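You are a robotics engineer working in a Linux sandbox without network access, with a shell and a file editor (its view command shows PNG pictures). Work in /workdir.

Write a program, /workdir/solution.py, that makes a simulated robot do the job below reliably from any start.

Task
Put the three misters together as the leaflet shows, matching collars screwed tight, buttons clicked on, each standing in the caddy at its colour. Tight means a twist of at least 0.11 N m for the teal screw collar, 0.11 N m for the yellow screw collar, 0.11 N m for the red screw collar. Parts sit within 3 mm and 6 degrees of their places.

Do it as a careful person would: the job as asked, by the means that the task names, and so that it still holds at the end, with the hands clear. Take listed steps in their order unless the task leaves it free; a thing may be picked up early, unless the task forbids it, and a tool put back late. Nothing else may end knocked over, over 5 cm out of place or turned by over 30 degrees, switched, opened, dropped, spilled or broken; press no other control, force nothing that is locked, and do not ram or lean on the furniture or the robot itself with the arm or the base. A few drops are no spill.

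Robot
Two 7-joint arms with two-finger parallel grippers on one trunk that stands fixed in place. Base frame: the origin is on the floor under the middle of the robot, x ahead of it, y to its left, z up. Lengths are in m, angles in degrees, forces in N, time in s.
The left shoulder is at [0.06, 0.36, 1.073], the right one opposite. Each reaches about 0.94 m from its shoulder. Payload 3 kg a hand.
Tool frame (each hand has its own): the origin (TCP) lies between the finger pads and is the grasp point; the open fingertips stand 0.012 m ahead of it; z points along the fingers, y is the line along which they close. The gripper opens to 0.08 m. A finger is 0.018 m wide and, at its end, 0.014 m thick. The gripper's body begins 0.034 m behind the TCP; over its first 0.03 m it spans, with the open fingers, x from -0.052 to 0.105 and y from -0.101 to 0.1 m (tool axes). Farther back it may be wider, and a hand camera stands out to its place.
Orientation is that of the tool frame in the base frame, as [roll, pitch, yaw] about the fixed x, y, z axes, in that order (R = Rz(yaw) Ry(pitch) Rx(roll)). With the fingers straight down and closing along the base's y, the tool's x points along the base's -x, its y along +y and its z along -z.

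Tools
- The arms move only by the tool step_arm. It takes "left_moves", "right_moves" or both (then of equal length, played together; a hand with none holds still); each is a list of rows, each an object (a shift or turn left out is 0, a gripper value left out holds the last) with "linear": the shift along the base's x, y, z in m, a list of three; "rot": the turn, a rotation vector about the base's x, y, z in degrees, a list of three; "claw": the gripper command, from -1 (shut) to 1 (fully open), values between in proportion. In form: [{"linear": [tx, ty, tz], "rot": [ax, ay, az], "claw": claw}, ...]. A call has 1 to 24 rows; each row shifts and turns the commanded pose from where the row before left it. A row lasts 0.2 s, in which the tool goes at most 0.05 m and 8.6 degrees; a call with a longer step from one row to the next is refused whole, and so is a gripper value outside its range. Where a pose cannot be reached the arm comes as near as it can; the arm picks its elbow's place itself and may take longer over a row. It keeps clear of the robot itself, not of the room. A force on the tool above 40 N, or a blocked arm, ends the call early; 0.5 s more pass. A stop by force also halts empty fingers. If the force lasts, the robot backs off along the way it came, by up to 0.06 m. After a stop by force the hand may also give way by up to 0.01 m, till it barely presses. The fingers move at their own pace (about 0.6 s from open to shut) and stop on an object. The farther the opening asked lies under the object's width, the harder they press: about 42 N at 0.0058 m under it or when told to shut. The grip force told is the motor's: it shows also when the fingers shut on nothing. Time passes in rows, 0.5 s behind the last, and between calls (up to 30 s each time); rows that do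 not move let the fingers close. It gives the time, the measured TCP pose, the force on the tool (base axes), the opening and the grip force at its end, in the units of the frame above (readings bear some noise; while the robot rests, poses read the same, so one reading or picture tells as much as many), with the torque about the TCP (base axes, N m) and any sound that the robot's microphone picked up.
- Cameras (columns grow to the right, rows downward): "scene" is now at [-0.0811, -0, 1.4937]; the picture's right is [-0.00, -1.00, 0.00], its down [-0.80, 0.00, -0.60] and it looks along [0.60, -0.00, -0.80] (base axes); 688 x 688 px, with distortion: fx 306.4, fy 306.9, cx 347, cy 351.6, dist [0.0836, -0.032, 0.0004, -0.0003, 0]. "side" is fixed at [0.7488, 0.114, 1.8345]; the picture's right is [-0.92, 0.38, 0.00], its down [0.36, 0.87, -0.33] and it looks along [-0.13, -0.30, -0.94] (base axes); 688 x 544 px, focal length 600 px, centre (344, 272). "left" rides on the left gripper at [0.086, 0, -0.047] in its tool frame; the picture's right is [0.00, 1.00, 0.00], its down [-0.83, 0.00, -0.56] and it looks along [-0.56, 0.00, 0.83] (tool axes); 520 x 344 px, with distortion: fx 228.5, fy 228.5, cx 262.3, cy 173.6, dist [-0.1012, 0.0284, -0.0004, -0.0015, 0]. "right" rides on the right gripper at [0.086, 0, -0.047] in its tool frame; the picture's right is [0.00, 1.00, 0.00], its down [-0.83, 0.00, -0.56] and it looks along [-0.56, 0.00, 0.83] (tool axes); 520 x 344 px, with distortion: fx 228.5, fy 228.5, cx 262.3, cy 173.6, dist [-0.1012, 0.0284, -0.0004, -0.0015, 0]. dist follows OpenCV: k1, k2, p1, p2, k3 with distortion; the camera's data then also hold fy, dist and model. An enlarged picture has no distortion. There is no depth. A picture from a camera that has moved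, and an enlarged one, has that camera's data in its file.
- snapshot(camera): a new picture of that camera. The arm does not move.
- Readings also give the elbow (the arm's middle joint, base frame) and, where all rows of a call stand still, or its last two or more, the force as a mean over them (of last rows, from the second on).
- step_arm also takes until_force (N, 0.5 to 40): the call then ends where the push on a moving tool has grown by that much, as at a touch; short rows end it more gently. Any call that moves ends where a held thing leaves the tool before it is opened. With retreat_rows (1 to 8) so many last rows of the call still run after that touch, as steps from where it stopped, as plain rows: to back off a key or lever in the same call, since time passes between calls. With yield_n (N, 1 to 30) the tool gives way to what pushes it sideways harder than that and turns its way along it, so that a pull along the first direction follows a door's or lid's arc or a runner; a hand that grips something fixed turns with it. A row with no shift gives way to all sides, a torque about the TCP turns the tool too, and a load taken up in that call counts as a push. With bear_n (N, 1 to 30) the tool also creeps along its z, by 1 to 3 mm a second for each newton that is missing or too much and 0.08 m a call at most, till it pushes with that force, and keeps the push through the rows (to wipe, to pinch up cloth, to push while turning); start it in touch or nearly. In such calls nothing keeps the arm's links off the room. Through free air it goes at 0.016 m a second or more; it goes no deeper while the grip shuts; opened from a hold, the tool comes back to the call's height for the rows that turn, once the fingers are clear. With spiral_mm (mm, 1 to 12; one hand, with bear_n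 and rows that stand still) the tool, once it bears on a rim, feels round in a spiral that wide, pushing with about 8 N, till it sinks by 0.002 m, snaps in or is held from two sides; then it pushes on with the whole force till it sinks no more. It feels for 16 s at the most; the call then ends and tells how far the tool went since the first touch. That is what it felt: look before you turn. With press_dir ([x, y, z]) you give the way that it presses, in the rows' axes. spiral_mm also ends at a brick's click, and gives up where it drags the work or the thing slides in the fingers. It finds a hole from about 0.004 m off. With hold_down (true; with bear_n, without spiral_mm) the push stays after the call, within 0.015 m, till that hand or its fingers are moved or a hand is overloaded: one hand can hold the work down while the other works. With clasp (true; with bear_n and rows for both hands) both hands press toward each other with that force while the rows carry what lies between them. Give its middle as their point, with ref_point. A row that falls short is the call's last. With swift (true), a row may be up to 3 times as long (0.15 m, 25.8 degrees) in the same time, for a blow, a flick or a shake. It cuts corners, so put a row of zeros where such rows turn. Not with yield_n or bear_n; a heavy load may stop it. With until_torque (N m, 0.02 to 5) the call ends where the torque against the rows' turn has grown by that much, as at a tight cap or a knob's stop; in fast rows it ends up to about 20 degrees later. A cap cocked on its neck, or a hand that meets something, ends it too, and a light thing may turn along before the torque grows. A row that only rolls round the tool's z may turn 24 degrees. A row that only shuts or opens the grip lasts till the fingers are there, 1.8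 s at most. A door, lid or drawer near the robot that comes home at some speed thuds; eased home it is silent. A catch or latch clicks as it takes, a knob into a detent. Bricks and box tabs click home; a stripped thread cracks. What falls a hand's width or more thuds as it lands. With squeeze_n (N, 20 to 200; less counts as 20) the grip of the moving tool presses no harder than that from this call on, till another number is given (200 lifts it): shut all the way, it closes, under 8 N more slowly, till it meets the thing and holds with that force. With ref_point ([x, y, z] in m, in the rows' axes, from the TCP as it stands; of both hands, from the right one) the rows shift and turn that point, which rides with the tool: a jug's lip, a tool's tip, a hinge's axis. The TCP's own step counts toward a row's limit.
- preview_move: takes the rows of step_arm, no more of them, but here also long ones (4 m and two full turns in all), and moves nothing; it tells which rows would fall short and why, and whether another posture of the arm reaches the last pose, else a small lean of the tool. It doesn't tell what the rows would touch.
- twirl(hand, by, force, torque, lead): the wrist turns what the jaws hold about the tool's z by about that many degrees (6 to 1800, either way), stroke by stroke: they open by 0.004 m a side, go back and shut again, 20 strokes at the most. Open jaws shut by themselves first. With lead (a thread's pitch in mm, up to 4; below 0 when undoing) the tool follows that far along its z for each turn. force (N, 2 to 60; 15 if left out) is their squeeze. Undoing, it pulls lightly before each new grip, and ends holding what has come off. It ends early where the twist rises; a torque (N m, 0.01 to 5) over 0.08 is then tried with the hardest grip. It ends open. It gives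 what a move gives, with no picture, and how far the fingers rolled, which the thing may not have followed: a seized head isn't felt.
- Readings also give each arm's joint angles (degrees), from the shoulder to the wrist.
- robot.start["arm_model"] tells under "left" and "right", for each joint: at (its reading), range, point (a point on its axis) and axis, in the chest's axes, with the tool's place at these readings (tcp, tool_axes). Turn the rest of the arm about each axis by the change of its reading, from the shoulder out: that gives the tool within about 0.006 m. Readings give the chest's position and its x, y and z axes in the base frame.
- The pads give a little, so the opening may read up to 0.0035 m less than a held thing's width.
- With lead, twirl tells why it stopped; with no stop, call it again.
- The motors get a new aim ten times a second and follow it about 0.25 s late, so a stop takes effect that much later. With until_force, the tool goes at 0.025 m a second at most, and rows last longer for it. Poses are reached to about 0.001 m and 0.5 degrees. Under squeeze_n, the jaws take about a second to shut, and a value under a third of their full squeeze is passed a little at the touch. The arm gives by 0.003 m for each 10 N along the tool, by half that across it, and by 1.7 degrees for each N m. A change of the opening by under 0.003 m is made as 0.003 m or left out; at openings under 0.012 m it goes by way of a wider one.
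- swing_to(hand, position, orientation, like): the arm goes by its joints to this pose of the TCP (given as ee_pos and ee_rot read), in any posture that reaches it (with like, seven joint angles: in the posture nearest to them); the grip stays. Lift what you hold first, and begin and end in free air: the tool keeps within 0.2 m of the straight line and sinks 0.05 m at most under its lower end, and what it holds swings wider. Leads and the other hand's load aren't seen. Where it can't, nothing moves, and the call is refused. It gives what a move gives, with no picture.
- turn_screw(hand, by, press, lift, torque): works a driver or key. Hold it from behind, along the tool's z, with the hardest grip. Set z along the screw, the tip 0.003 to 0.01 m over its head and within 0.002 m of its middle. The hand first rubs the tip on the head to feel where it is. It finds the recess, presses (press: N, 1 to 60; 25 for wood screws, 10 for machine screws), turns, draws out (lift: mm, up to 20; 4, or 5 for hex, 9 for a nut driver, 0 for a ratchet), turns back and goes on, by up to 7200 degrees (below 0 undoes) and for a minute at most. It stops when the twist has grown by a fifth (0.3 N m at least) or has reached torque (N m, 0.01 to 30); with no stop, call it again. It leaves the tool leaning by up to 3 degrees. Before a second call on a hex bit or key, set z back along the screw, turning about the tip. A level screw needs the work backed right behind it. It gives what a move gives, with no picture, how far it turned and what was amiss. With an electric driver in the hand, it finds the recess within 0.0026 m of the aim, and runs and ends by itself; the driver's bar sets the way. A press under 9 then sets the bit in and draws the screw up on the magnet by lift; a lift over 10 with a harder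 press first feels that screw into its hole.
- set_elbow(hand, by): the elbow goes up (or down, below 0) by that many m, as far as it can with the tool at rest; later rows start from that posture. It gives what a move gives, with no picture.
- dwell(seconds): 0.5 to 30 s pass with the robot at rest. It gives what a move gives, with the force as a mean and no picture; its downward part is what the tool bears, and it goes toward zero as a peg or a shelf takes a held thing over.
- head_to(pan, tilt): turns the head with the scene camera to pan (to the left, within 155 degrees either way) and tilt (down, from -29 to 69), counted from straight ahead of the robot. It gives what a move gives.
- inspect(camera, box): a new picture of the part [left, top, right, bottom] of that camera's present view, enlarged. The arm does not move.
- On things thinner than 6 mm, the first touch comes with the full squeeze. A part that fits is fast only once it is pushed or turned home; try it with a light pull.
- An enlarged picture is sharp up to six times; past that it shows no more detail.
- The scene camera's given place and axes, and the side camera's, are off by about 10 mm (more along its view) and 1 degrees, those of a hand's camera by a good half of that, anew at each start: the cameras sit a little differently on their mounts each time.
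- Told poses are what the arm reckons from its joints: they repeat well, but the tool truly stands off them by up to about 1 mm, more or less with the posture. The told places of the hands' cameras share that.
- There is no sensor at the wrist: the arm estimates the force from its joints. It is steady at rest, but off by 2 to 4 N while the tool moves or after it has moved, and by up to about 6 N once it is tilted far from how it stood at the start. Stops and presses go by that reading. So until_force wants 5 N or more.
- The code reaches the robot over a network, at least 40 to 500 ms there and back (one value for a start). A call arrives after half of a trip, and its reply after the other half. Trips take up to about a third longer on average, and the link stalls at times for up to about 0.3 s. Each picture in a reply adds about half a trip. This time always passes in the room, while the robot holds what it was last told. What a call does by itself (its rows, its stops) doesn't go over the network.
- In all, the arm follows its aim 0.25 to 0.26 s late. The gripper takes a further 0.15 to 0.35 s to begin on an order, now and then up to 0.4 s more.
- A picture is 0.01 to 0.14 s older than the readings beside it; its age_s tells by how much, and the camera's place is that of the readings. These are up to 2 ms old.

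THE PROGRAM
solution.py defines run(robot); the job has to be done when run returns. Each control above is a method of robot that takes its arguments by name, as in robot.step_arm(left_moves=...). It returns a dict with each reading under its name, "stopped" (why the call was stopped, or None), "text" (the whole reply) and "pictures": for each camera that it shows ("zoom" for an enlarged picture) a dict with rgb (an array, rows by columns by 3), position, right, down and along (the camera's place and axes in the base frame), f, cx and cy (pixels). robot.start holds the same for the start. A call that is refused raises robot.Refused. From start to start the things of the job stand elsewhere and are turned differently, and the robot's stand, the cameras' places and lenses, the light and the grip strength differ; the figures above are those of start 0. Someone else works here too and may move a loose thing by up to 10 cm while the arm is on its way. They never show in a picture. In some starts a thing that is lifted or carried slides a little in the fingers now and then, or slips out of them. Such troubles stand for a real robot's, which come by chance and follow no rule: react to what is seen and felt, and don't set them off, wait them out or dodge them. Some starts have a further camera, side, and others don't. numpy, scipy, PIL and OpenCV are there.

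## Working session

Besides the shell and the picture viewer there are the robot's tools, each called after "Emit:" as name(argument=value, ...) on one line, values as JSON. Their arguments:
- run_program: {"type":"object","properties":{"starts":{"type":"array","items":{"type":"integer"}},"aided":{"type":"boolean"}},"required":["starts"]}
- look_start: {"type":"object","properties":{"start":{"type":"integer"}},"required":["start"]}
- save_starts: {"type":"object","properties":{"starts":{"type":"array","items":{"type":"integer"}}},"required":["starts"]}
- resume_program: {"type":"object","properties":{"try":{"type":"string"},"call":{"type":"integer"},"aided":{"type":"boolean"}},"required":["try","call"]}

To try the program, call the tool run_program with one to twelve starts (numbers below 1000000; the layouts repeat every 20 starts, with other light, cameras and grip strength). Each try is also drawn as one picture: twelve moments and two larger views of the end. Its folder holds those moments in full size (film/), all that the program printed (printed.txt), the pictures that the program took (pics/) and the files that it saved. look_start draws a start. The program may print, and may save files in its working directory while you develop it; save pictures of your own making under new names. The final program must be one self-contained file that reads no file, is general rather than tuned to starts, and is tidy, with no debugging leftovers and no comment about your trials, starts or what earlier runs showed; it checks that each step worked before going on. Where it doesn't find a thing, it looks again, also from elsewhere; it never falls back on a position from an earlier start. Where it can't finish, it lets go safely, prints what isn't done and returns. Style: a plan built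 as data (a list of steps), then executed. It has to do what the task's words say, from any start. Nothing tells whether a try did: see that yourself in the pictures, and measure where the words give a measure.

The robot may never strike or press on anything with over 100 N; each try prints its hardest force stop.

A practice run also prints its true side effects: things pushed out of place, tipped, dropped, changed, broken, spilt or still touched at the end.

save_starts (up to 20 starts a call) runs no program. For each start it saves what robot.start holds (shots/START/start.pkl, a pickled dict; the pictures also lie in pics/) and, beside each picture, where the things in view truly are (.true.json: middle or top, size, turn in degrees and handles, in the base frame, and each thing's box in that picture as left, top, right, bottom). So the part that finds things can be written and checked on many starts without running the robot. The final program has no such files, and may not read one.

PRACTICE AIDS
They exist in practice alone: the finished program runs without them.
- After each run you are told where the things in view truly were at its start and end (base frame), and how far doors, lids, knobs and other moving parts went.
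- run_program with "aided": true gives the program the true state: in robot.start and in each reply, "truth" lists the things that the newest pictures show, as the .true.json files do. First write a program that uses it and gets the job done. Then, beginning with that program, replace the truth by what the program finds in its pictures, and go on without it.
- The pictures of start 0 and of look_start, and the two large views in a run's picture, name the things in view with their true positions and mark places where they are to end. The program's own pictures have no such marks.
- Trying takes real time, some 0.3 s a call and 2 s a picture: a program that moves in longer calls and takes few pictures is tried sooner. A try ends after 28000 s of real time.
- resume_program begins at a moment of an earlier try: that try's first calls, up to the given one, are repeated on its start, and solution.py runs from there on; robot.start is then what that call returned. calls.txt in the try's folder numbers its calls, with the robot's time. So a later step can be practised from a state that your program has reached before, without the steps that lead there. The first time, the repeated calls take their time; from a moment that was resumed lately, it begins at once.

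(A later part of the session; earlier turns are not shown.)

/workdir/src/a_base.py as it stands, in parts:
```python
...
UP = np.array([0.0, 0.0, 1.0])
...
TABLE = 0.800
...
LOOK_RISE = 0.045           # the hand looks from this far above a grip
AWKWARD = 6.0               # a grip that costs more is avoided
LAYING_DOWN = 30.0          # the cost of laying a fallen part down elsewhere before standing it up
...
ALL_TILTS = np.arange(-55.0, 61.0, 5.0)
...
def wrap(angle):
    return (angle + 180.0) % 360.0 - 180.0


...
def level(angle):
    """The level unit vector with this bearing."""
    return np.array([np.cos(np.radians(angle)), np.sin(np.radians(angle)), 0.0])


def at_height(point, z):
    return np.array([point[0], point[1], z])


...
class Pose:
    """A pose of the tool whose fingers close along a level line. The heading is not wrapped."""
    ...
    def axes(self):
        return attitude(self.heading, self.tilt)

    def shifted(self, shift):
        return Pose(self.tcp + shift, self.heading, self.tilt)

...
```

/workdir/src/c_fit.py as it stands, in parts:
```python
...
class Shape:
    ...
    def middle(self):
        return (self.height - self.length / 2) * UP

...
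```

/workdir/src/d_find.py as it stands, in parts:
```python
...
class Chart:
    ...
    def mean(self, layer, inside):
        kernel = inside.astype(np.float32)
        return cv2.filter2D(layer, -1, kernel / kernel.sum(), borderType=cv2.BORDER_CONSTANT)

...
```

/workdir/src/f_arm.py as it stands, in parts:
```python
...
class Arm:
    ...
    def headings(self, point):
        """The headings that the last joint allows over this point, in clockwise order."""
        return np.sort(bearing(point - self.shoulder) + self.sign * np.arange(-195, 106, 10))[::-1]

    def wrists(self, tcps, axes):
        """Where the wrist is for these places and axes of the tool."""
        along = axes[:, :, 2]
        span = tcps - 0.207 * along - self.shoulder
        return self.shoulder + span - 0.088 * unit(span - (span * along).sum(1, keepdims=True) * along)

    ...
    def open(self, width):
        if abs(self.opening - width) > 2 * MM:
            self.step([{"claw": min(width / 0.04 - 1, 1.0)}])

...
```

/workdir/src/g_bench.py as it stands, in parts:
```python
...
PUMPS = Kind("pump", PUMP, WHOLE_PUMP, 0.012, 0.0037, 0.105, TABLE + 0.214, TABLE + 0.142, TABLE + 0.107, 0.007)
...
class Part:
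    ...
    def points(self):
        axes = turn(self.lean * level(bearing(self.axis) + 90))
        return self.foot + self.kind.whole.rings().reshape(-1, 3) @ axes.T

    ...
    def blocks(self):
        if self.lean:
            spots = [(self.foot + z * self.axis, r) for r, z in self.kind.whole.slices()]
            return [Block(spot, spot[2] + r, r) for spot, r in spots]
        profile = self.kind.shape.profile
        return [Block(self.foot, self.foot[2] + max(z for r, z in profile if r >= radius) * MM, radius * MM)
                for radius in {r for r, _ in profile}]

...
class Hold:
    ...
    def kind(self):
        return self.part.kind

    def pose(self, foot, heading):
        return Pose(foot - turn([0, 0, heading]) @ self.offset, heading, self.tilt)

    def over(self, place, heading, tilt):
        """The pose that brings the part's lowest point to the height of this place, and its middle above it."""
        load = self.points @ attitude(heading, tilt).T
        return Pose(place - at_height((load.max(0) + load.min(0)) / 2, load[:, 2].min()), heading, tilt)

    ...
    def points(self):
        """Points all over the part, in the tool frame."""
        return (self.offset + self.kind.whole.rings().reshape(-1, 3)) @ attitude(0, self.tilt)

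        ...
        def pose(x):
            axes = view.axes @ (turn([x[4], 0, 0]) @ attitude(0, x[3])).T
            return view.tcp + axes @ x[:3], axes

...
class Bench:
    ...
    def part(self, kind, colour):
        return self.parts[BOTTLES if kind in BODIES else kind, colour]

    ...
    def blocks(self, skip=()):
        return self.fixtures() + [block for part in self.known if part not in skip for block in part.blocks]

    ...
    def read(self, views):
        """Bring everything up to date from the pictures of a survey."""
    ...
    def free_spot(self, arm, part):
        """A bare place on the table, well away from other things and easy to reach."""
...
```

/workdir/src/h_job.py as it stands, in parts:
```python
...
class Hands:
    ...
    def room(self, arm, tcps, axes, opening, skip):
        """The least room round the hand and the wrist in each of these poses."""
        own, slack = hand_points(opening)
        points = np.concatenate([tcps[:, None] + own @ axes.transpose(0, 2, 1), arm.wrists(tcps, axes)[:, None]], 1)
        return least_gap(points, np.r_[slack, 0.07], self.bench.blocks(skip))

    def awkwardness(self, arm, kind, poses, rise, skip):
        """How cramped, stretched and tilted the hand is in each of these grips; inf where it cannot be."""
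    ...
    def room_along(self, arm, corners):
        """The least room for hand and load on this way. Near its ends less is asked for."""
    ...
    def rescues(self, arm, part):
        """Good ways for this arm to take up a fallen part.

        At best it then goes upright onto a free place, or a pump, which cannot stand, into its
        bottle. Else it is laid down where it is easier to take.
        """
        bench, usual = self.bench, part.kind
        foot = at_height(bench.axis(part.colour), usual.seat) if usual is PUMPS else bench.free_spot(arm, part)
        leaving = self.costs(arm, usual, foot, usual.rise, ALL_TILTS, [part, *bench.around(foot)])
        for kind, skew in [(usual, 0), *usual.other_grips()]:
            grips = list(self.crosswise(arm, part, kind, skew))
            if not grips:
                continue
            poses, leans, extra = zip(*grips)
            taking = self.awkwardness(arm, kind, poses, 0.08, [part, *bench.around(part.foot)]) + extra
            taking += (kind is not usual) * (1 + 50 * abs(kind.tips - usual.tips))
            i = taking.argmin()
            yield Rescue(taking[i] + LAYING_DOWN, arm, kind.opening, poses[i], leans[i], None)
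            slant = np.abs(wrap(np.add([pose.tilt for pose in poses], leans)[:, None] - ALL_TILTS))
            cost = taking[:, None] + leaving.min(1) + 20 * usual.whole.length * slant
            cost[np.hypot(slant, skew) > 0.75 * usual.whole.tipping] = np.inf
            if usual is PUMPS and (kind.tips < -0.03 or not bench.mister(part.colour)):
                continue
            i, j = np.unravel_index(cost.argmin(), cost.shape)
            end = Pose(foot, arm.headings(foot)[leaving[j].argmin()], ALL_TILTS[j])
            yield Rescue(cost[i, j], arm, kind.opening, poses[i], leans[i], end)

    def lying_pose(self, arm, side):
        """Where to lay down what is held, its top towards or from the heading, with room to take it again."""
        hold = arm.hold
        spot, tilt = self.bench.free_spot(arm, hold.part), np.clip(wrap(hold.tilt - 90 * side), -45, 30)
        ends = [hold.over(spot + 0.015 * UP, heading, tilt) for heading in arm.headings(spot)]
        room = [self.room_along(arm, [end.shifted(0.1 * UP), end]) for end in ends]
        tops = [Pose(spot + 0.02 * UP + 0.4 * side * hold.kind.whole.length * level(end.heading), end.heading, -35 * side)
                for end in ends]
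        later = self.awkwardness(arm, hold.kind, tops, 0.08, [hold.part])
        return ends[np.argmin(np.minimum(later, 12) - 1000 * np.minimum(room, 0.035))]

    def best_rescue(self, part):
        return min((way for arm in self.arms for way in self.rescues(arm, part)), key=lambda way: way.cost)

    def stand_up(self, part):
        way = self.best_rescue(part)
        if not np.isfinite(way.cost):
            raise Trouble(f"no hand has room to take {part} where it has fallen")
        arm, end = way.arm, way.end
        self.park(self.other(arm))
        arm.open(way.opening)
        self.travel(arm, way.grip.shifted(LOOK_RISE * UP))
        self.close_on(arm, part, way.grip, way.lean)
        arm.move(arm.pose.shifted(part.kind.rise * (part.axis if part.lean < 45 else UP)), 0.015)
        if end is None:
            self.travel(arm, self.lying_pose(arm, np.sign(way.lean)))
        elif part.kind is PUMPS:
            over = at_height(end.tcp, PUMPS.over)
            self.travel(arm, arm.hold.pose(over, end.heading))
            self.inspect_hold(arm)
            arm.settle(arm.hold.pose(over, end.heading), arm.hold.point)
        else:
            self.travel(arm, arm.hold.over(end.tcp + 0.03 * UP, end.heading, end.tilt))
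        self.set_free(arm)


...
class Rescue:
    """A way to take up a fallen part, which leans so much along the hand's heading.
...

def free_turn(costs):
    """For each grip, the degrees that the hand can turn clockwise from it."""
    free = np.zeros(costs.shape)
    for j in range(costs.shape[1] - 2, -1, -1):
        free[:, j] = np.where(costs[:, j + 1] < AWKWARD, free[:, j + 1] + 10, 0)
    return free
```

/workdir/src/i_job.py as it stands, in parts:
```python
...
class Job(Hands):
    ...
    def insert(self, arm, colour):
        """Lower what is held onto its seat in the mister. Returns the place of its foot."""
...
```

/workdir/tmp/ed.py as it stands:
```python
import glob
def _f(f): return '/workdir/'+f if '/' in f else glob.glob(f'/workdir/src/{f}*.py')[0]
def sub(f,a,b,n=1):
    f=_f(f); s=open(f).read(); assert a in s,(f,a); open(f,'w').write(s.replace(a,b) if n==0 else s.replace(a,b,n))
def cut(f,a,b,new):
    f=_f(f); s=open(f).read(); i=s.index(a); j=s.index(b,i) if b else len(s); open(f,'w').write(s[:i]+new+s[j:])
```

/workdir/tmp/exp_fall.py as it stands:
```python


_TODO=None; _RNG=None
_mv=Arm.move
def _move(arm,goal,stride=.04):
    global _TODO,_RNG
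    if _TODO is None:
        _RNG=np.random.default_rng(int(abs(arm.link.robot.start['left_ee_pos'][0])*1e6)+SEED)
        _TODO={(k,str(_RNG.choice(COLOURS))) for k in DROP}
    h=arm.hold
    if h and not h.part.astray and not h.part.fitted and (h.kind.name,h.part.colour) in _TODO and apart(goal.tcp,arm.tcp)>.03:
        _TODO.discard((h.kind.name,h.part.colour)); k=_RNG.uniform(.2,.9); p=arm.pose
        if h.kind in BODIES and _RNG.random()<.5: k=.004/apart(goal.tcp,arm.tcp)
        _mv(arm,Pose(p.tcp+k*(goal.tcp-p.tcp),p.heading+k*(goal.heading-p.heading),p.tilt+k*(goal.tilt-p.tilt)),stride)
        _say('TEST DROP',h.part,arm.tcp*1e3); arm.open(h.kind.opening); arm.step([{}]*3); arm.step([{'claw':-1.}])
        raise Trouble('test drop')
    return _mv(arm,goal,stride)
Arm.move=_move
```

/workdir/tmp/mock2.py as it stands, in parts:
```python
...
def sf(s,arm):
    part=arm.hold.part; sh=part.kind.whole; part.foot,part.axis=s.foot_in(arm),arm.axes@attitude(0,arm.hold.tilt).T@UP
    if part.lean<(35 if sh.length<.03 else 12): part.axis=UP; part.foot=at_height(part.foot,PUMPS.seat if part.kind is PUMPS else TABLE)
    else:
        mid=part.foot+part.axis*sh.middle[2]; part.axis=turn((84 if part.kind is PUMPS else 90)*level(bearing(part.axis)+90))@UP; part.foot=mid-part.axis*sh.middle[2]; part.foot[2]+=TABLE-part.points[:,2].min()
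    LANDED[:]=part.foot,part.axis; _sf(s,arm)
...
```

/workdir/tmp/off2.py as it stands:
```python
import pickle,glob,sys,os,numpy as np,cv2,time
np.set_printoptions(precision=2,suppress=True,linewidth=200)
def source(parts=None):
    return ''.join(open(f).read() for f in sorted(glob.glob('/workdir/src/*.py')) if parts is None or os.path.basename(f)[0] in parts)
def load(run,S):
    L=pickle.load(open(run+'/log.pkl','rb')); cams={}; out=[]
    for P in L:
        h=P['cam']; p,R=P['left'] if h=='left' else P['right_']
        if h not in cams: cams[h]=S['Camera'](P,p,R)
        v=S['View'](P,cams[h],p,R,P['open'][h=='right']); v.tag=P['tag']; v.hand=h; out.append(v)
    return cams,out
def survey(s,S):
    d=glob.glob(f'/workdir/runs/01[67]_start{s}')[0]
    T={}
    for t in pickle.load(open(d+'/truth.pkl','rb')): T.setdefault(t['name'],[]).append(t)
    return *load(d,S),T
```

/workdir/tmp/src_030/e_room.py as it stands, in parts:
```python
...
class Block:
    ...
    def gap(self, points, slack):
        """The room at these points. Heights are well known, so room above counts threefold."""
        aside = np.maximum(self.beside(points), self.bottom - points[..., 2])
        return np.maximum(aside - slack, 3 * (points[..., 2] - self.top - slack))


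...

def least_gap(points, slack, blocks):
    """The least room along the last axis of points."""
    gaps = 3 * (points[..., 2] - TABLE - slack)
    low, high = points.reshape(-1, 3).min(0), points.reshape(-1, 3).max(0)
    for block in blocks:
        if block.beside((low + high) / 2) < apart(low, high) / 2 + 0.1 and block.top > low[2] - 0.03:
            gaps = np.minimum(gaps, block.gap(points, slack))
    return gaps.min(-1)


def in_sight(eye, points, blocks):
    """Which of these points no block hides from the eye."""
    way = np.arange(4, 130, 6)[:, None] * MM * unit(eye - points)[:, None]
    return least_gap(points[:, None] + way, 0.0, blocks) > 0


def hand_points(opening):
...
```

```bash
cd /workdir && cat > tmp/p6.py <<'E'
from ed import *
cut('e_room','def least_gap(','def in_sight','''def least_gap(points, slack, blocks):
    """The least room along the last axis of points. Blocks that leave ample room are not counted."""
    slack = np.broadcast_to(slack, points.shape[:-1]).ravel()
    flat = points.reshape(-1, 3)
    x, y, z = flat.T.astype(np.float32) - np.outer(UP, slack).astype(np.float32)
    gaps = 3 * (z - TABLE)
    for block in blocks:
        c, s, _ = np.abs(level(block.heading))
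        size = np.array([[c, s], [s, c]]) @ block.half + block.radius + AMPLE + slack.max()
        (x0, y0), (x1, y1) = (block.middle[:2] + np.outer((-1, 1), size)).tolist()
        near = np.flatnonzero((z < float(block.top) + AMPLE / 3) & (x > x0) & (x < x1) & (y > y0) & (y < y1))
        gaps[near] = np.minimum(gaps[near], block.gap(flat[near], slack[near]))
    return gaps.reshape(points.shape[:-1]).min(-1).astype(float)


''')
sub('a_base','AWKWARD = 6.0','AMPLE = 0.035               # more room than this is no better\nAWKWARD = 6.0')
sub('h_job','''        points = np.concatenate([tcps[:, None] + own @ axes.transpose(0, 2, 1), arm.wrists(tcps, axes)[:, None]], 1)
        return least_gap(points, np.r_[slack, 0.07], self.bench.blocks(skip))
''','''        blocks = self.bench.blocks(skip)
        return np.minimum(least_gap(tcps[:, None] + own @ axes.transpose(0, 2, 1), slack, blocks),
                          least_gap(arm.wrists(tcps, axes)[:, None], 0.07, blocks))
''')
cut('h_job','    def lying_pose','    def best_rescue','''    def lying_pose(self, arm, side):
        """Where to lay down what is held, its top towards or from the heading, with room to take it again."""
        hold = arm.hold
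        spot, tilt = self.bench.free_spot(arm, hold.part), np.clip(wrap(hold.tilt - 90 * side), -45, 30)

        def cost(end):
            way = end.heading + 90 * (1 - side)
            top = spot + 0.025 * UP + 0.4 * hold.kind.whole.length * level(way)
            limits = np.sort(arm.headings(top))[[1, -2]]
            again = [Pose(top, way + 180 * k, 25 if k % 2 else -45) for k in range(-3, 4)
                     if limits[0] < way + 180 * k < limits[1]]
            later = np.minimum(self.awkwardness(arm, hold.kind, again, 0.08, [hold.part]), 16)
            return later.min() + 0.2 * later.mean() - 1000 * min(self.room_along(arm, [end.shifted(0.1 * UP), end]), 0.03)

        return min((hold.over(spot + 0.015 * UP, heading, tilt) for heading in arm.headings(spot)), key=cost)

''')
sub('h_job','self.lying_pose(arm, np.sign(way.lean))','self.lying_pose(arm, np.sign(way.lean) or 1)')
E
python tmp/p6.py; timeout 500 python -m cProfile -s tottime tmp/mock2.py button 0 2>&1 | head -30
```

```text
         598328 function calls (580593 primitive calls) in 0.953 seconds

   Ordered by: internal time

   ncalls  tottime  percall  cumtime  percall filename:lineno(function)
    91/88    0.143    0.002    0.152    0.002 {built-in method _imp.create_dynamic}
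     1001    0.096    0.000    0.096    0.000 {method 'read' of '_io.BufferedReader' objects}
      505    0.087    0.000    0.087    0.000 {built-in method marshal.loads}
    538/1    0.061    0.000    0.966    0.966 {built-in method builtins.exec}
    91/73    0.026    0.000    0.091    0.001 {built-in method _imp.exec_dynamic}
      241    0.026    0.000    0.026    0.000 {built-in method builtins.eval}
      505    0.021    0.000    0.109    0.000 <frozen importlib._bootstrap_external>:779(_compile_bytecode)
     1002    0.020    0.000    0.020    0.000 {built-in method _io.open_code}
  727/688    0.016    0.000    0.045    0.000 {built-in method builtins.__build_class__}
     2747    0.015    0.000    0.015    0.000 {built-in method posix.stat}
       70    0.012    0.000    0.012    0.000 {built-in method posix.listdir}
     1151    0.011    0.000    0.054    0.000 <frozen importlib._bootstrap_external>:1621(find_spec)
  695/110    0.008    0.000    0.022    0.000 _parser.py:511(_parse)
      506    0.008    0.000    0.253    0.001 <frozen importlib._bootstrap_external>:1090(get_code)
66490/65177    0.007    0.000    0.007    0.000 {built-in method builtins.len}
 1283/110    0.006    0.000    0.015    0.000 _compiler.py:37(_compile)
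       72    0.006    0.000    2.174    0.030 __init__.py:1(<module>)
    648/4    0.006    0.000    0.894    0.224 <frozen importlib._bootstrap>:1349(_find_and_load)
     1019    0.006    0.000    0.019    0.000 <frozen importlib._bootstrap>:304(acquire)
     2182    0.006    0.000    0.014    0.000 _docscrape.py:67(read_to_condition)
      134    0.006    0.000    0.011    0.000 inspect.py:900(cleandoc)
      642    0.006    0.000    0.074    0.000 <frozen importlib._bootstrap>:1240(_find_spec)
     6074    0.006    0.000    0.009    0.000 <frozen importlib._bootstrap_external>:131(_path_join)
    15336    0.005    0.000    0.006    0.000 {built-in method builtins.getattr}
    37281    0.005    0.000    0.006    0.000 {built-in method builtins.isinstance}
```

```bash
cd /workdir && cat > tmp/prof.py <<'E'
import sys,cProfile,pstats
sys.path.insert(0,'/workdir/tmp'); sys.argv=sys.argv[1:]; import __main__
p=cProfile.Profile(); p.enable(); exec(open(sys.argv[0]).read(),__main__.__dict__); p.disable(); pstats.Stats(p).sort_stats('tottime').print_stats(12)
E
sed -i 's/^p=cProfile.Profile(); p.enable(); \(.*\); p.disable(); pstats.Stats(p)/_P=cProfile.Profile(); _P.enable(); \1; _P.disable(); pstats.Stats(_P)/' tmp/prof.py; timeout 500 python tmp/prof.py tmp/mock2.py button 0 2>&1 | head -30
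```

```text
0 button 180 caddy [  3 -57] 104 stand [ -52 -151] 47r@-1 t20 lay | 19l@11 t20→-45 ok 23s
0 button 180 caddy [-33  65] 67 stand [  75 -133] 36l@-2 t20 lay | 33l@12 t0 lay | 13l@17 t30→-45 ok 31s
[(('button', 'ok'), 2)]
         6511478 function calls (6483858 primitive calls) in 55.170 seconds

   Ordered by: internal time
   List reduced from 2654 to 12 due to restriction <12>

   ncalls  tottime  percall  cumtime  percall filename:lineno(function)
     2329   33.658    0.014   48.774    0.021 <string>:746(least_gap)
   120848    5.173    0.000    5.752    0.000 <string>:718(beside)
   137954    2.942    0.000    2.942    0.000 {method 'reduce' of 'numpy.ufunc' objects}
     1052    1.719    0.002   51.202    0.049 <string>:1415(room)
   118116    1.693    0.000    7.366    0.000 <string>:724(gap)
   117665    1.520    0.000    1.520    0.000 {method 'nonzero' of 'numpy.ndarray' objects}
   391408    1.378    0.000    1.573    0.000 <string>:90(level)
    52867    0.783    0.000    0.783    0.000 {method 'astype' of 'numpy.ndarray' objects}
   574091    0.437    0.000    0.437    0.000 {built-in method numpy.array}
    64224    0.381    0.000    1.406    0.000 <string>:1698(crosswise)
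   101358    0.332    0.000    0.342    0.000 <string>:1072(finger_drop)
```

```bash
cd /workdir && cat > tmp/p7.py <<'E'
from ed import *
cut('e_room','def least_gap(','def in_sight','''def least_gap(points, slack, blocks):
    """The least room along the last axis of points. Blocks that leave ample room are not counted."""
    reach = AMPLE + np.max(slack)
    flat, slack = points.reshape(-1, 3), np.broadcast_to(slack, points.shape[:-1]).ravel()
    x, y, z = (column.astype(np.float32) for column in (flat[:, 0], flat[:, 1], flat[:, 2] - slack))
    gaps = 3 * (z - TABLE)
    for block in blocks:
        c, s, _ = np.abs(level(block.heading))
        size = np.array([[c, s], [s, c]]) @ block.half + block.radius + reach
        (x0, y0), (x1, y1) = (block.middle[:2] - size).tolist(), (block.middle[:2] + size).tolist()
        near = np.flatnonzero((z < float(block.top) + AMPLE / 3) & (x > x0) & (x < x1) & (y > y0) & (y < y1))
        if len(near):
            gaps[near] = np.minimum(gaps[near], block.gap(flat[near], slack[near]))
    return gaps.reshape(points.shape[:-1]).min(-1).astype(float)


''')
sub('h_job','''            i = taking.argmin()
            yield Rescue(taking[i] + LAYING_DOWN, arm, kind.opening, poses[i], leans[i], None)
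            slant = np.abs(wrap(np.add([pose.tilt for pose in poses], leans)[:, None] - ALL_TILTS))
''','''            upright = np.add([pose.tilt for pose in poses], leans)
            amiss = np.array([lying_tilt(tilt)[0] for tilt in upright])
            cost = taking + 0.1 * amiss + LAYING_DOWN * (1 + (amiss > 0.65 * (90 - usual.whole.tipping)))
            i = cost.argmin()
            yield Rescue(cost[i], arm, kind.opening, poses[i], leans[i], None)
            slant = np.abs(wrap(upright[:, None] - ALL_TILTS))
''')
sub('h_job','''    def lying_pose(self, arm, side):
        """Where to lay down what is held, its top towards or from the heading, with room to take it again."""
        hold = arm.hold
        spot, tilt = self.bench.free_spot(arm, hold.part), np.clip(wrap(hold.tilt - 90 * side), -45, 30)
''','''    def lying_pose(self, arm):
        """Where to lay down what is held, with room to take it again."""
        hold = arm.hold
        spot, (_, tilt, side) = self.bench.free_spot(arm, hold.part), lying_tilt(hold.tilt)
''')
sub('h_job','self.lying_pose(arm, np.sign(way.lean) or 1)','self.lying_pose(arm)')
sub('h_job','''def free_turn(costs):''','''def lying_tilt(upright):
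    """How best to lay down a part that is upright at this tilt of the hand.

    Gives the degrees by which it will not be level, the hand's tilt, and 1 if the part's top
    then points along the heading, else -1.
    """
    ways = []
    for side in (1, -1):
        wanted = wrap(upright - 90 * side)
        tilt = min(max(wanted, -50), 30)
        ways.append((abs(wanted - tilt), tilt, side))
    return min(ways)


def free_turn(costs):''')
sub('tmp/mock2.py','''    if part.lean<(35 if sh.length<.03 else 12): part.axis=UP; part.foot=at_height(part.foot,PUMPS.seat if part.kind is PUMPS else TABLE)
''','''    if part.lean<max(sh.tipping,2): part.axis=UP; part.foot=at_height(part.foot,PUMPS.seat if part.kind is PUMPS else TABLE)
    elif part.lean>180-sh.tipping and sh.length<.03: part.axis=-UP; part.foot=at_height(part.foot,TABLE+sh.length)
''')
E
python tmp/p7.py; (timeout 570 python tmp/mock2.py button,collar 0 1 2 3 4 5 > tmp/e3a.txt 2>&1 & timeout 570 python tmp/mock2.py button,collar 6 7 8 9 10 11 > tmp/e3b.txt 2>&1; wait); cat tmp/e3a.txt tmp/e3b.txt
```

```text
0 button 180 caddy [  3 -57] 104 stand [ -52 -151] 49r@-1 t20 lay | 19l@11 t20→-45 ok 13s
0 button 180 caddy [-33  65] 67 stand [  75 -133] 37l@-3 t30 lay | 32l@12 t0 lay | 13l@17 t30→-45 ok 15s
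0 collar 180 caddy [175  73] -54 stand [  51 -341] 38r@-1 t30 lay | 17l@12 t25→-45 ok 9s
0 collar 180 caddy [12 90] -54 stand [  92 -182] 37l@-1 t30 lay | 31l@12 t-0 lay | 11l@17 t30→-45 ok 16s
1 button 0 caddy [ 34 -69] 45 stand [ -65 -208]  ok 1s
1 button 180 caddy [ 25 -69] -50 stand [ -65 -199] 38r@-2 t20 lay | 32r@12 t-0 lay | 11r@18 t-50→30 ok 17s
1 collar 180 caddy [-111   50] 175 stand [ 54 -62] infr@1 t-50 lay no hand has room to take the tea 8s
1 collar 90 caddy [115 -34] -121 stand [ -30 -289] 44r@8 t30 lay | 13l@16 t25→-45 ok 9s
2 button 90 caddy [ -16 -157] -148 stand [-132 -154] 12r@18 t-50→30 ok 3s
2 button 90 caddy [ -82 -119] 3 stand [-97 -86] 23r@17 t30→-45 ok 4s
2 collar 180 caddy [131 -11] -164 stand [  20 -295] 37r@-1 t30 lay | 20r@10 t10→-45 ok 9s
2 collar 180 caddy [187 -68] 48 stand [ -34 -354] 37r@-1 t30 lay | 31r@12 t0 lay | 15r@17 t30→-35 ok 11s
3 button 90 caddy [-23 -74] 117 stand [ -43 -123] 42l@3 t-45 lay | 33r@12 t-0 lay | 12r@17 t30→-45 ok 12s
3 button 0 caddy [   9 -145] 51 stand [-116 -148]  ok 0s
3 collar 90 caddy [-79  60] -27 stand [ 96 -82] 42l@8 t30 lay | 31l@6 t-20→30 ok 7s
3 collar 180 caddy [116 -34] -100 stand [ -18 -267] 42r@1 t30 lay | 19r@11 t-20→30 ok 10s
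4 button 180 caddy [ 58 -74] 117 stand [ -24 -218] 37r@-3 t30 lay | 12r@18 t-50→30 ok 10s
4 button 0 caddy [ -16 -122] 36 stand [ -84 -152]  ok 1s
4 collar 90 caddy [240 -54] -5 stand [  23 -395] 34r@12 t-40 lay | 10l@18 t-50→30 ok 7s
4 collar 0 caddy [  57 -160] 36 stand [-110 -230]  ok 1s
5 button 90 caddy [-90 -88] 44 stand [-84 -54] 54r@6 t30 lay | 37r@8 t-0 lay | 32r@12 t-0 lay | 15l@17 t30→-40 ok 20s
5 button 180 caddy [ 31 -85] 96 stand [ -90 -176] 37r@-3 t30 lay | 37r@8 t0 lay | 32r@12 t0 lay | 15l@17 t30→-40 ok 24s
5 collar 180 caddy [128  -1] 32 stand [ -15 -279] 72r@-0 t20 lay | 35r@8 t0 lay | 31r@12 t5 lay | 14l@17 t30→-40 ok 24s
5 collar 90 caddy [ 168 -159] 121 stand [-176 -306] 14l@13 t30→-40 ok 3s
[(('button', 'ok'), 12), (('collar', 'no'), 1), (('collar', 'ok'), 11)]
6 button 180 caddy [ 59 -97] -112 stand [ -35 -229] 37r@-3 t30 lay | 32r@12 t0 lay | 12r@18 t-50→30 ok 16s
6 button 0 caddy [ -91 -138] 38 stand [-108  -91]  ok 1s
6 collar 0 caddy [125 -67] 38 stand [   7 -287]  ok 1s
6 collar 90 caddy [ 174 -150] 63 stand [ -62 -352] 17r@14 t-45→30 ok 3s
7 button 0 caddy [ 124 -100] 55 stand [-111 -252]  ok 1s
7 button 180 caddy [ -49 -109] -109 stand [-79 -80] 37r@-3 t30 lay | 13r@17 t30→-45 ok 11s
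7 collar 0 caddy [135 -47] 55 stand [ -62 -275]  ok 1s
7 collar 0 caddy [ 370 -147] 55 stand [-215 -480]  ok 1s
8 button 90 caddy [168 -92] 39 stand [ -21 -336] 34r@12 t10 lay | 11r@18 t-50→30 ok 5s
8 button 0 caddy [ -9 -79] 37 stand [ -41 -159]  ok 1s
8 collar 90 caddy [167 -40] -33 stand [  29 -326] 17r@13 t30→-45 ok 3s
8 collar 0 caddy [  5 -70] 37 stand [ -30 -172]  ok 1s
9 button 0 caddy [-113  -62] -29 stand [ -50 -150]  ok 1s
9 button 0 caddy [-129   33] -29 stand [-45 -53] infr@18 t-50 lay no hand has room to take the red 7s
9 collar 0 caddy [  79 -151] -29 stand [ 118 -279]  ok 1s
9 collar 0 caddy [ -91 -249] -29 stand [ -68 -337]  ok 1s
10 button 0 caddy [-80  57] -124 stand [ -33 -270] move red button ok 3s
10 button 0 caddy [-32 104] -124 stand [ -74 -216]  ok 1s
10 collar 180 caddy [-223  -40] 134 stand [  45 -424] 37r@-1 t30 lay | 34l@12 t-35 lay | 29l@3 t0→-50 ok 17s
10 collar 180 caddy [-143    3] -165 stand [  12 -338] 37r@-1 t30 lay | 34l@12 t-35 lay | 29l@3 t0→-50 ok 13s
11 button 90 caddy [ 26 -57] -62 stand [   4 -170] 24r@19 t-50→30 ok 7s
11 button 90 caddy [ 170 -119] 147 stand [ -69 -308] 15r@17 t-30→30 ok 2s
11 collar 180 caddy [161 -59] -32 stand [  -9 -303] 37r@-1 t30 lay | 16l@14 t10→-45 ok 7s
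11 collar 0 caddy [184 -57] 53 stand [  -9 -327]  ok 1s
[(('button', 'no'), 1), (('button', 'ok'), 11), (('collar', 'ok'), 12)]
```

```bash
cd /workdir && sed -i "s/_TODO={(k,str(_RNG.choice(COLOURS))) for k in DROP}/_TODO={(str(k),str(_RNG.choice(COLOURS))) for k in _RNG.choice(DROP,COUNT,replace=False)}; _say('TODO',_TODO)/" tmp/exp_fall.py && sed -i "s/if h and not h.part.astray and not h.part.fitted and/if h and not h.part.astray and not h.part.fitted and h.kind not in (BARE,PUMPED,FINISHED) and/" tmp/exp_fall.py && (cat src/*.py tmp/dbg.py; echo "SEED=0; ATTEMPTS=3; COUNT=2; DROP=('pump','collar','button','body')"; cat tmp/exp_fall.py) > solution.py && python -c "import solution" && (python tmp/mock.py 3 8 19 | grep -v "^All")
```

```text
== 3 []
   bu!:0.2l0 bu!:8.4r25 | 10s cpu, 626s robot
== 8 []
   co!:9.9r-45 149r14 co:5.2r14 79r14 79r14 79r14 79r14 80r14 80r14 80r14 80r14 80r14 | 9s cpu, 746s robot
== 19 []
   co:5.9r20 co!:10.0r-40 | 10s cpu, 655s robot
```

Emit:
run_program(starts=[209,236,244,241,62,235], aided=true)

```text
start 209: the program ran to its end; ended at 1901 s after 1214 calls; force stops 0; side effects: none; picture: runs/034_start209/film.png
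truly, at the start (base frame, m): wooden caddy middle [0.57, 0.071, 0.816], turned 29.0 degrees; teal mister bottle middle [0.619, -0.134, 0.849], turned -76.0 degrees; spray pump middle [0.4, 0.084, 0.867], turned -49.0 degrees; yellow mister bottle middle [0.455, -0.042, 0.849], turned 123.0 degrees; spray pump middle [0.434, 0.114, 0.867], turned -49.0 degrees; red mister bottle middle [0.521, -0.165, 0.849], turned -62.0 degrees; spray pump middle [0.468, 0.143, 0.867], turned -49.0 degrees; teal screw collar middle [0.716, -0.023, 0.808], turned 130.0 degrees; spray button middle [0.349, 0.014, 0.807], turned -67.0 degrees; yellow screw collar middle [0.655, -0.067, 0.808], turned -64.0 degrees; spray button middle [0.501, -0.081, 0.807], turned -77.0 degrees; red screw collar middle [0.661, -0.256, 0.808], turned -39.0 degrees; spray button middle [0.551, -0.109, 0.807], turned -19.0 degrees; pail's wire loop middle [0.61, 0.316, 0.898], turned to -0.0 degrees (shut 0.0, open 85.0); wide wash brush middle [0.637, 0.431, 0.901], turned -55.0 degrees; black flat brush middle [0.656, 0.445, 0.902], turned -48.0 degrees
truly, at the end (base frame, m): wooden caddy middle [0.571, 0.071, 0.816], turned 29.0 degrees; teal mister bottle middle [0.511, 0.046, 0.857], turned -178.0 degrees; spray pump middle [0.51, 0.046, 0.874], turned -148.0 degrees; yellow mister bottle middle [0.567, 0.077, 0.857], turned 45.0 degrees; spray pump middle [0.567, 0.077, 0.874], turned 45.0 degrees; red mister bottle middle [0.624, 0.11, 0.857], turned -121.0 degrees; spray pump middle [0.624, 0.11, 0.874], turned -118.0 degrees; teal screw collar middle [0.511, 0.046, 0.903], turned 175.0 degrees; spray button middle [0.427, 0.041, 0.807], turned -57.0 degrees; yellow screw collar middle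 [0.567, 0.077, 0.903], turned 1.0 degrees; spray button middle [0.567, 0.077, 0.931], turned -69.0 degrees; red screw collar middle [0.624, 0.11, 0.903], turned 71.0 degrees; spray button middle [0.51, 0.046, 0.931], turned -4.0 degrees
truly, parts that move: pail's wire loop turns from 0 (shut) to 85 (open) degrees: -0 at the start, -0 to -0 on the way, -0 at the end

start 236: the program ran to its end; ended at 1694 s after 1214 calls; force stops 0; side effects: none; picture: runs/034_start236/film.png
truly, at the start (base frame, m): wooden caddy middle [0.531, -0.078, 0.816], turned -44.0 degrees; teal mister bottle middle [0.483, -0.213, 0.849], turned 63.0 degrees; spray pump middle [0.383, -0.013, 0.867], turned -43.0 degrees; yellow mister bottle middle [0.655, -0.162, 0.849], turned -98.0 degrees; spray pump middle [0.413, 0.02, 0.867], turned -43.0 degrees; red mister bottle middle [0.521, -0.266, 0.849], turned 144.0 degrees; spray pump middle [0.444, 0.053, 0.867], turned -43.0 degrees; teal screw collar middle [0.727, -0.211, 0.808], turned -30.0 degrees; spray button middle [0.366, -0.128, 0.807], turned -145.0 degrees; yellow screw collar middle [0.62, -0.267, 0.808], turned -76.0 degrees; spray button middle [0.49, -0.145, 0.807], turned 143.0 degrees; red screw collar middle [0.708, -0.301, 0.808], turned -42.0 degrees; spray button middle [0.59, -0.223, 0.807], turned -8.0 degrees; pail's wire loop middle [0.574, 0.21, 0.898], turned to -0.0 degrees (shut 0.0, open 85.0); wide wash brush middle [0.602, 0.325, 0.901], turned -55.0 degrees; drying stand middle [0.413, 0.02, 0.85], turned 47.0 degrees
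truly, at the end (base frame, m): wooden caddy middle [0.531, -0.078, 0.816], turned -43.0 degrees; teal mister bottle middle [0.49, -0.028, 0.857], turned -9.0 degrees; spray pump middle [0.49, -0.028, 0.874], turned -137.0 degrees; yellow mister bottle middle [0.536, -0.072, 0.857], turned -168.0 degrees; spray pump middle [0.537, -0.072, 0.874], turned -75.0 degrees; red mister bottle middle [0.584, -0.118, 0.857], turned 88.0 degrees; spray pump middle [0.584, -0.118, 0.874], turned -135.0 degrees; teal screw collar middle [0.49, -0.028, 0.903], turned 140.0 degrees; spray button middle [0.584, -0.118, 0.931], turned 163.0 degrees; yellow screw collar middle [0.536, -0.072, 0.903], turned -90.0 degrees; spray button middle [0.537, -0.072, 0.931], turned -54.0 degrees; red screw collar middle [0.584, -0.118, 0.903], turned 145.0 degrees; spray button middle [0.49, -0.028, 0.931], turned 15.0 degrees
truly, parts that move: pail's wire loop turns from 0 (shut) to 85 (open) degrees: -0 at the start, -0 to -0 on the way, -0 at the end

start 244: the program ran to its end; ended at 1402 s after 1017 calls; force stops 0; side effects: none; picture: runs/034_start244/film.png
truly, at the start (base frame, m): wooden caddy middle [0.654, 0.12, 0.816], turned -36.0 degrees; teal mister bottle middle [0.679, -0.059, 0.849], turned -48.0 degrees; spray pump middle [0.491, 0.173, 0.867], turned -45.0 degrees; yellow mister bottle middle [0.791, 0.009, 0.849], turned 164.0 degrees; spray pump middle [0.523, 0.205, 0.867], turned -45.0 degrees; red mister bottle middle [0.644, -0.12, 0.849], turned 159.0 degrees; spray pump middle [0.555, 0.237, 0.867], turned -45.0 degrees; teal screw collar middle [0.719, -0.129, 0.808], turned -120.0 degrees; spray button middle [0.439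, 0.09, 0.807], turned 131.0 degrees; yellow screw collar middle [0.689, -0.197, 0.808], turned 64.0 degrees; spray button middle [0.564, 0.055, 0.807], turned -106.0 degrees; red screw collar middle [0.885, -0.063, 0.808], turned -32.0 degrees; spray button middle [0.582, -0.016, 0.807], turned -162.0 degrees; pail's wire loop middle [0.68, 0.387, 0.898], turned to -0.0 degrees (shut 0.0, open 85.0); wide wash brush middle [0.708, 0.502, 0.901], turned -55.0 degrees; drying stand middle [0.523, 0.205, 0.85], turned 45.0 degrees
truly, at the end (base frame, m): wooden caddy middle [0.654, 0.12, 0.816], turned -36.0 degrees; teal mister bottle middle [0.606, 0.166, 0.857], turned -108.0 degrees; spray pump middle [0.606, 0.166, 0.874], turned -109.0 degrees; yellow mister bottle middle [0.659, 0.127, 0.857], turned 30.0 degrees; spray pump middle [0.659, 0.127, 0.874], turned -157.0 degrees; red mister bottle middle [0.711, 0.089, 0.857], turned 87.0 degrees; spray pump middle [0.711, 0.089, 0.874], turned -143.0 degrees; teal screw collar middle [0.606, 0.166, 0.903], turned -75.0 degrees; spray button middle [0.711, 0.089, 0.931], turned 43.0 degrees; yellow screw collar middle [0.659, 0.127, 0.903], turned 139.0 degrees; spray button middle [0.659, 0.127, 0.931], turned -87.0 degrees; red screw collar middle [0.711, 0.089, 0.903], turned 42.0 degrees; spray button middle [0.606, 0.166, 0.931], turned -115.0 degrees
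truly, parts that move: pail's wire loop turns from 0 (shut) to 85 (open) degrees: -0 at the start, -0 to -0 on the way, -0 at the end

start 241: the program ran to its end; ended at 1855 s after 1300 calls; force stops 0; side effects: none; picture: runs/034_start241/film.png
truly, at the start (base frame, m): wooden caddy middle [0.61, 0.115, 0.816], turned -45.0 degrees; teal mister bottle middle [0.657, -0.151, 0.849], turned 169.0 degrees; spray pump middle [0.456, 0.209, 0.867], turned -45.0 degrees; yellow mister bottle middle [0.757, 0.024, 0.849], turned -70.0 degrees; spray pump middle [0.488, 0.24, 0.867], turned -45.0 degrees; red mister bottle middle [0.609, -0.037, 0.849], turned -164.0 degrees; spray pump middle [0.52, 0.272, 0.867], turned -45.0 degrees; teal screw collar middle [0.803, -0.013, 0.808], turned 33.0 degrees; spray button middle [0.508, 0.114, 0.807], turned 77.0 degrees; yellow screw collar middle [0.716, -0.112, 0.808], turned 87.0 degrees; spray button middle [0.589, 0.036, 0.807], turned 109.0 degrees; red screw collar middle [0.682, -0.013, 0.808], turned 157.0 degrees; spray button middle [0.498, -0.027, 0.807], turned -91.0 degrees; pail's wire loop middle [0.645, 0.422, 0.898], turned to -0.0 degrees (shut 0.0, open 85.0); drying stand middle [0.488, 0.24, 0.85], turned 45.0 degrees; wide wash brush middle [0.672, 0.538, 0.901], turned -55.0 degrees
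truly, at the end (base frame, m): wooden caddy middle [0.61, 0.115, 0.816], turned -45.0 degrees; teal mister bottle middle [0.57, 0.167, 0.857], turned 90.0 degrees; spray pump middle [0.569, 0.167, 0.874], turned -162.0 degrees; yellow mister bottle middle [0.615, 0.121, 0.857], turned 47.0 degrees; spray pump middle [0.616, 0.12, 0.874], turned 53.0 degrees; red mister bottle middle [0.66, 0.074, 0.857], turned 126.0 degrees; spray pump middle [0.661, 0.075, 0.874], turned -141.0 degrees; teal screw collar middle [0.57, 0.167, 0.903], turned 54.0 degrees; spray button middle [0.661, 0.075, 0.931], turned -60.0 degrees; yellow screw collar middle [0.615, 0.121, 0.903], turned -30.0 degrees; spray button middle [0.616, 0.12, 0.931], turned 123.0 degrees; red screw collar middle [0.66, 0.074, 0.903], turned -38.0 degrees; spray button middle [0.569, 0.167, 0.931], turned -81.0 degrees; pail's wire loop middle [0.645, 0.422, 0.898], turned to -0.0 degrees (shut 0.0, open 85.0)
truly, parts that move: pail's wire loop turns from 0 (shut) to 85 (open) degrees: -0 at the start, -0 to -0 on the way, -0 at the end

start 62: the program ran to its end; ended at 2295 s after 1529 calls; force stops 0; side effects: ms button0 on the floor; picture: runs/034_start62/film.png
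truly, at the start (base frame, m): wooden caddy middle [0.612, -0.029, 0.816], turned -39.0 degrees; teal mister bottle middle [0.68, -0.184, 0.849], turned -49.0 degrees; spray pump middle [0.45, 0.035, 0.867], turned -41.0 degrees; yellow mister bottle middle [0.76, -0.088, 0.849], turned -61.0 degrees; spray pump middle [0.479, 0.069, 0.867], turned -41.0 degrees; red mister bottle middle [0.491, -0.093, 0.849], turned -147.0 degrees; spray pump middle [0.509, 0.103, 0.867], turned -41.0 degrees; teal screw collar middle [0.794, -0.157, 0.808], turned -122.0 degrees; spray button middle [0.41, -0.054, 0.807], turned 20.0 degrees; yellow screw collar middle [0.707, -0.242, 0.808], turned -104.0 degrees; spray button middle [0.581, -0.137, 0.807], turned -22.0 degrees; red screw collar middle [0.756, -0.209, 0.808], turned -34.0 degrees; spray button middle [0.459, -0.041, 0.807], turned -19.0 degrees; pail's wire loop middle [0.645, 0.281, 0.898], turned to -0.0 degrees (shut 0.0, open 85.0); drying stand middle [0.479, 0.069, 0.85], turned 49.0 degrees; wide wash brush middle [0.672, 0.396, 0.901], turned -55.0 degrees
truly, at the end (base frame, m): wooden caddy middle [0.613, -0.029, 0.816], turned -39.0 degrees; teal mister bottle middle [0.567, 0.018, 0.857], turned -149.0 degrees; spray pump middle [0.567, 0.019, 0.874], turned -138.0 degrees; yellow mister bottle middle [0.618, -0.023, 0.857], turned -143.0 degrees; spray pump middle [0.618, -0.023, 0.874], turned -145.0 degrees; red mister bottle middle [0.667, -0.064, 0.857], turned -102.0 degrees; spray pump middle [0.668, -0.065, 0.874], turned -7.0 degrees; teal screw collar middle [0.567, 0.018, 0.903], turned -53.0 degrees; spray button middle [0.354, -0.208, 0.007], turned -18.0 degrees; yellow screw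 collar middle [0.618, -0.023, 0.903], turned 33.0 degrees; spray button middle [0.567, 0.019, 0.931], turned -10.0 degrees; red screw collar middle [0.667, -0.064, 0.903], turned -112.0 degrees; spray button middle [0.668, -0.065, 0.931], turned -2.0 degrees
truly, parts that move: pail's wire loop turns from 0 (shut) to 85 (open) degrees: -0 at the start, -0 to -0 on the way, -0 at the end

start 235: the program ran to its end; ended at 2244 s after 1433 calls; force stops 0; side effects: none; picture: runs/034_start235/film.png
truly, at the start (base frame, m): wooden caddy middle [0.685, 0.011, 0.816], turned -40.0 degrees; teal mister bottle middle [0.631, -0.104, 0.849], turned -94.0 degrees; spray pump middle [0.517, 0.097, 0.867], turned -31.0 degrees; yellow mister bottle middle [0.537, 0.006, 0.849], turned 142.0 degrees; spray pump middle [0.54, 0.135, 0.867], turned -31.0 degrees; red mister bottle middle [0.433, 0.039, 0.849], turned 114.0 degrees; spray pump middle [0.564, 0.174, 0.867], turned -31.0 degrees; teal screw collar middle [0.82, -0.089, 0.808], turned -40.0 degrees; spray button middle [0.486, -0.015, 0.807], turned 68.0 degrees; yellow screw collar middle [0.654, -0.206, 0.808], turned 50.0 degrees; spray button middle [0.553, -0.053, 0.807], turned 110.0 degrees; red screw collar middle [0.771, -0.244, 0.808], turned -57.0 degrees; spray button middle [0.673, -0.146, 0.807], turned -177.0 degrees; pail's wire loop middle [0.68, 0.316, 0.898], turned to -0.0 degrees (shut 0.0, open 85.0); drying stand middle [0.54, 0.135, 0.85], turned 59.0 degrees; wide wash brush middle [0.708, 0.431, 0.901], turned -55.0 degrees
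truly, at the end (base frame, m): wooden caddy middle [0.685, 0.011, 0.816], turned -41.0 degrees; teal mister bottle middle [0.641, 0.06, 0.857], turned -158.0 degrees; spray pump middle [0.641, 0.059, 0.874], turned -117.0 degrees; yellow mister bottle middle [0.69, 0.018, 0.857], turned 66.0 degrees; spray pump middle [0.69, 0.017, 0.874], turned -127.0 degrees; red mister bottle middle [0.739, -0.025, 0.857], turned 22.0 degrees; spray pump middle [0.739, -0.025, 0.874], turned -123.0 degrees; teal screw collar middle [0.641, 0.06, 0.903], turned 153.0 degrees; spray button middle [0.739, -0.025, 0.931], turned 35.0 degrees; yellow screw collar middle [0.69, 0.018, 0.903], turned 121.0 degrees; spray button middle [0.641, 0.059, 0.931], turned 114.0 degrees; red screw collar middle [0.739, -0.025, 0.903], turned 117.0 degrees; spray button middle [0.69, 0.017, 0.931], turned -2.0 degrees
truly, parts that move: pail's wire loop turns from 0 (shut) to 85 (open) degrees: -0 at the start, -0 to -0 on the way, -0 at the end
```

```bash
cd /workdir; ls runs | tail -20; cat tmp/brief.sh; cat tmp/build.sh; wc -l src/*.py
```

```text
028_start51
029_start51
030_start61
030_start62
030_start63
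030_start65
030_start67
030_start68
030_start69
030_start70
030_start72
030_start76
030_start77
030_start78
034_start209
034_start235
034_start236
034_start241
034_start244
034_start62
#!/bin/bash
# the unusual lines of a log
grep -vE "^ +[0-9.]+ +(#[0-9]+ (hold|caddy|NECK|PUMP|BOTTLE|COLLAR|BUTTON|CAPPED|SHOULDERS)|paint|elbow|grip|lower True|calib|stroke|read|pick|==|HEARD (snap|click))|^         the|^        [a-z]" /workdir/runs/$1/log.txt | cut -c1-${2:-190} | sed 's/  */ /g'
#!/bin/bash
cd /workdir; if [ "$1" = clean ]; then cat src/*.py > solution.py; else cat src/*.py tmp/dbg.py > solution.py; fi; python -c "import solution" && wc -l solution.py
   131 src/a_base.py
   127 src/b_view.py
   212 src/c_fit.py
   182 src/d_find.py
   131 src/e_room.py
    86 src/e_search.py
   166 src/f_arm.py
   364 src/g_bench.py
   430 src/h_job.py
   364 src/i_job.py
    58 src/j_plan.py
  2251 total
```

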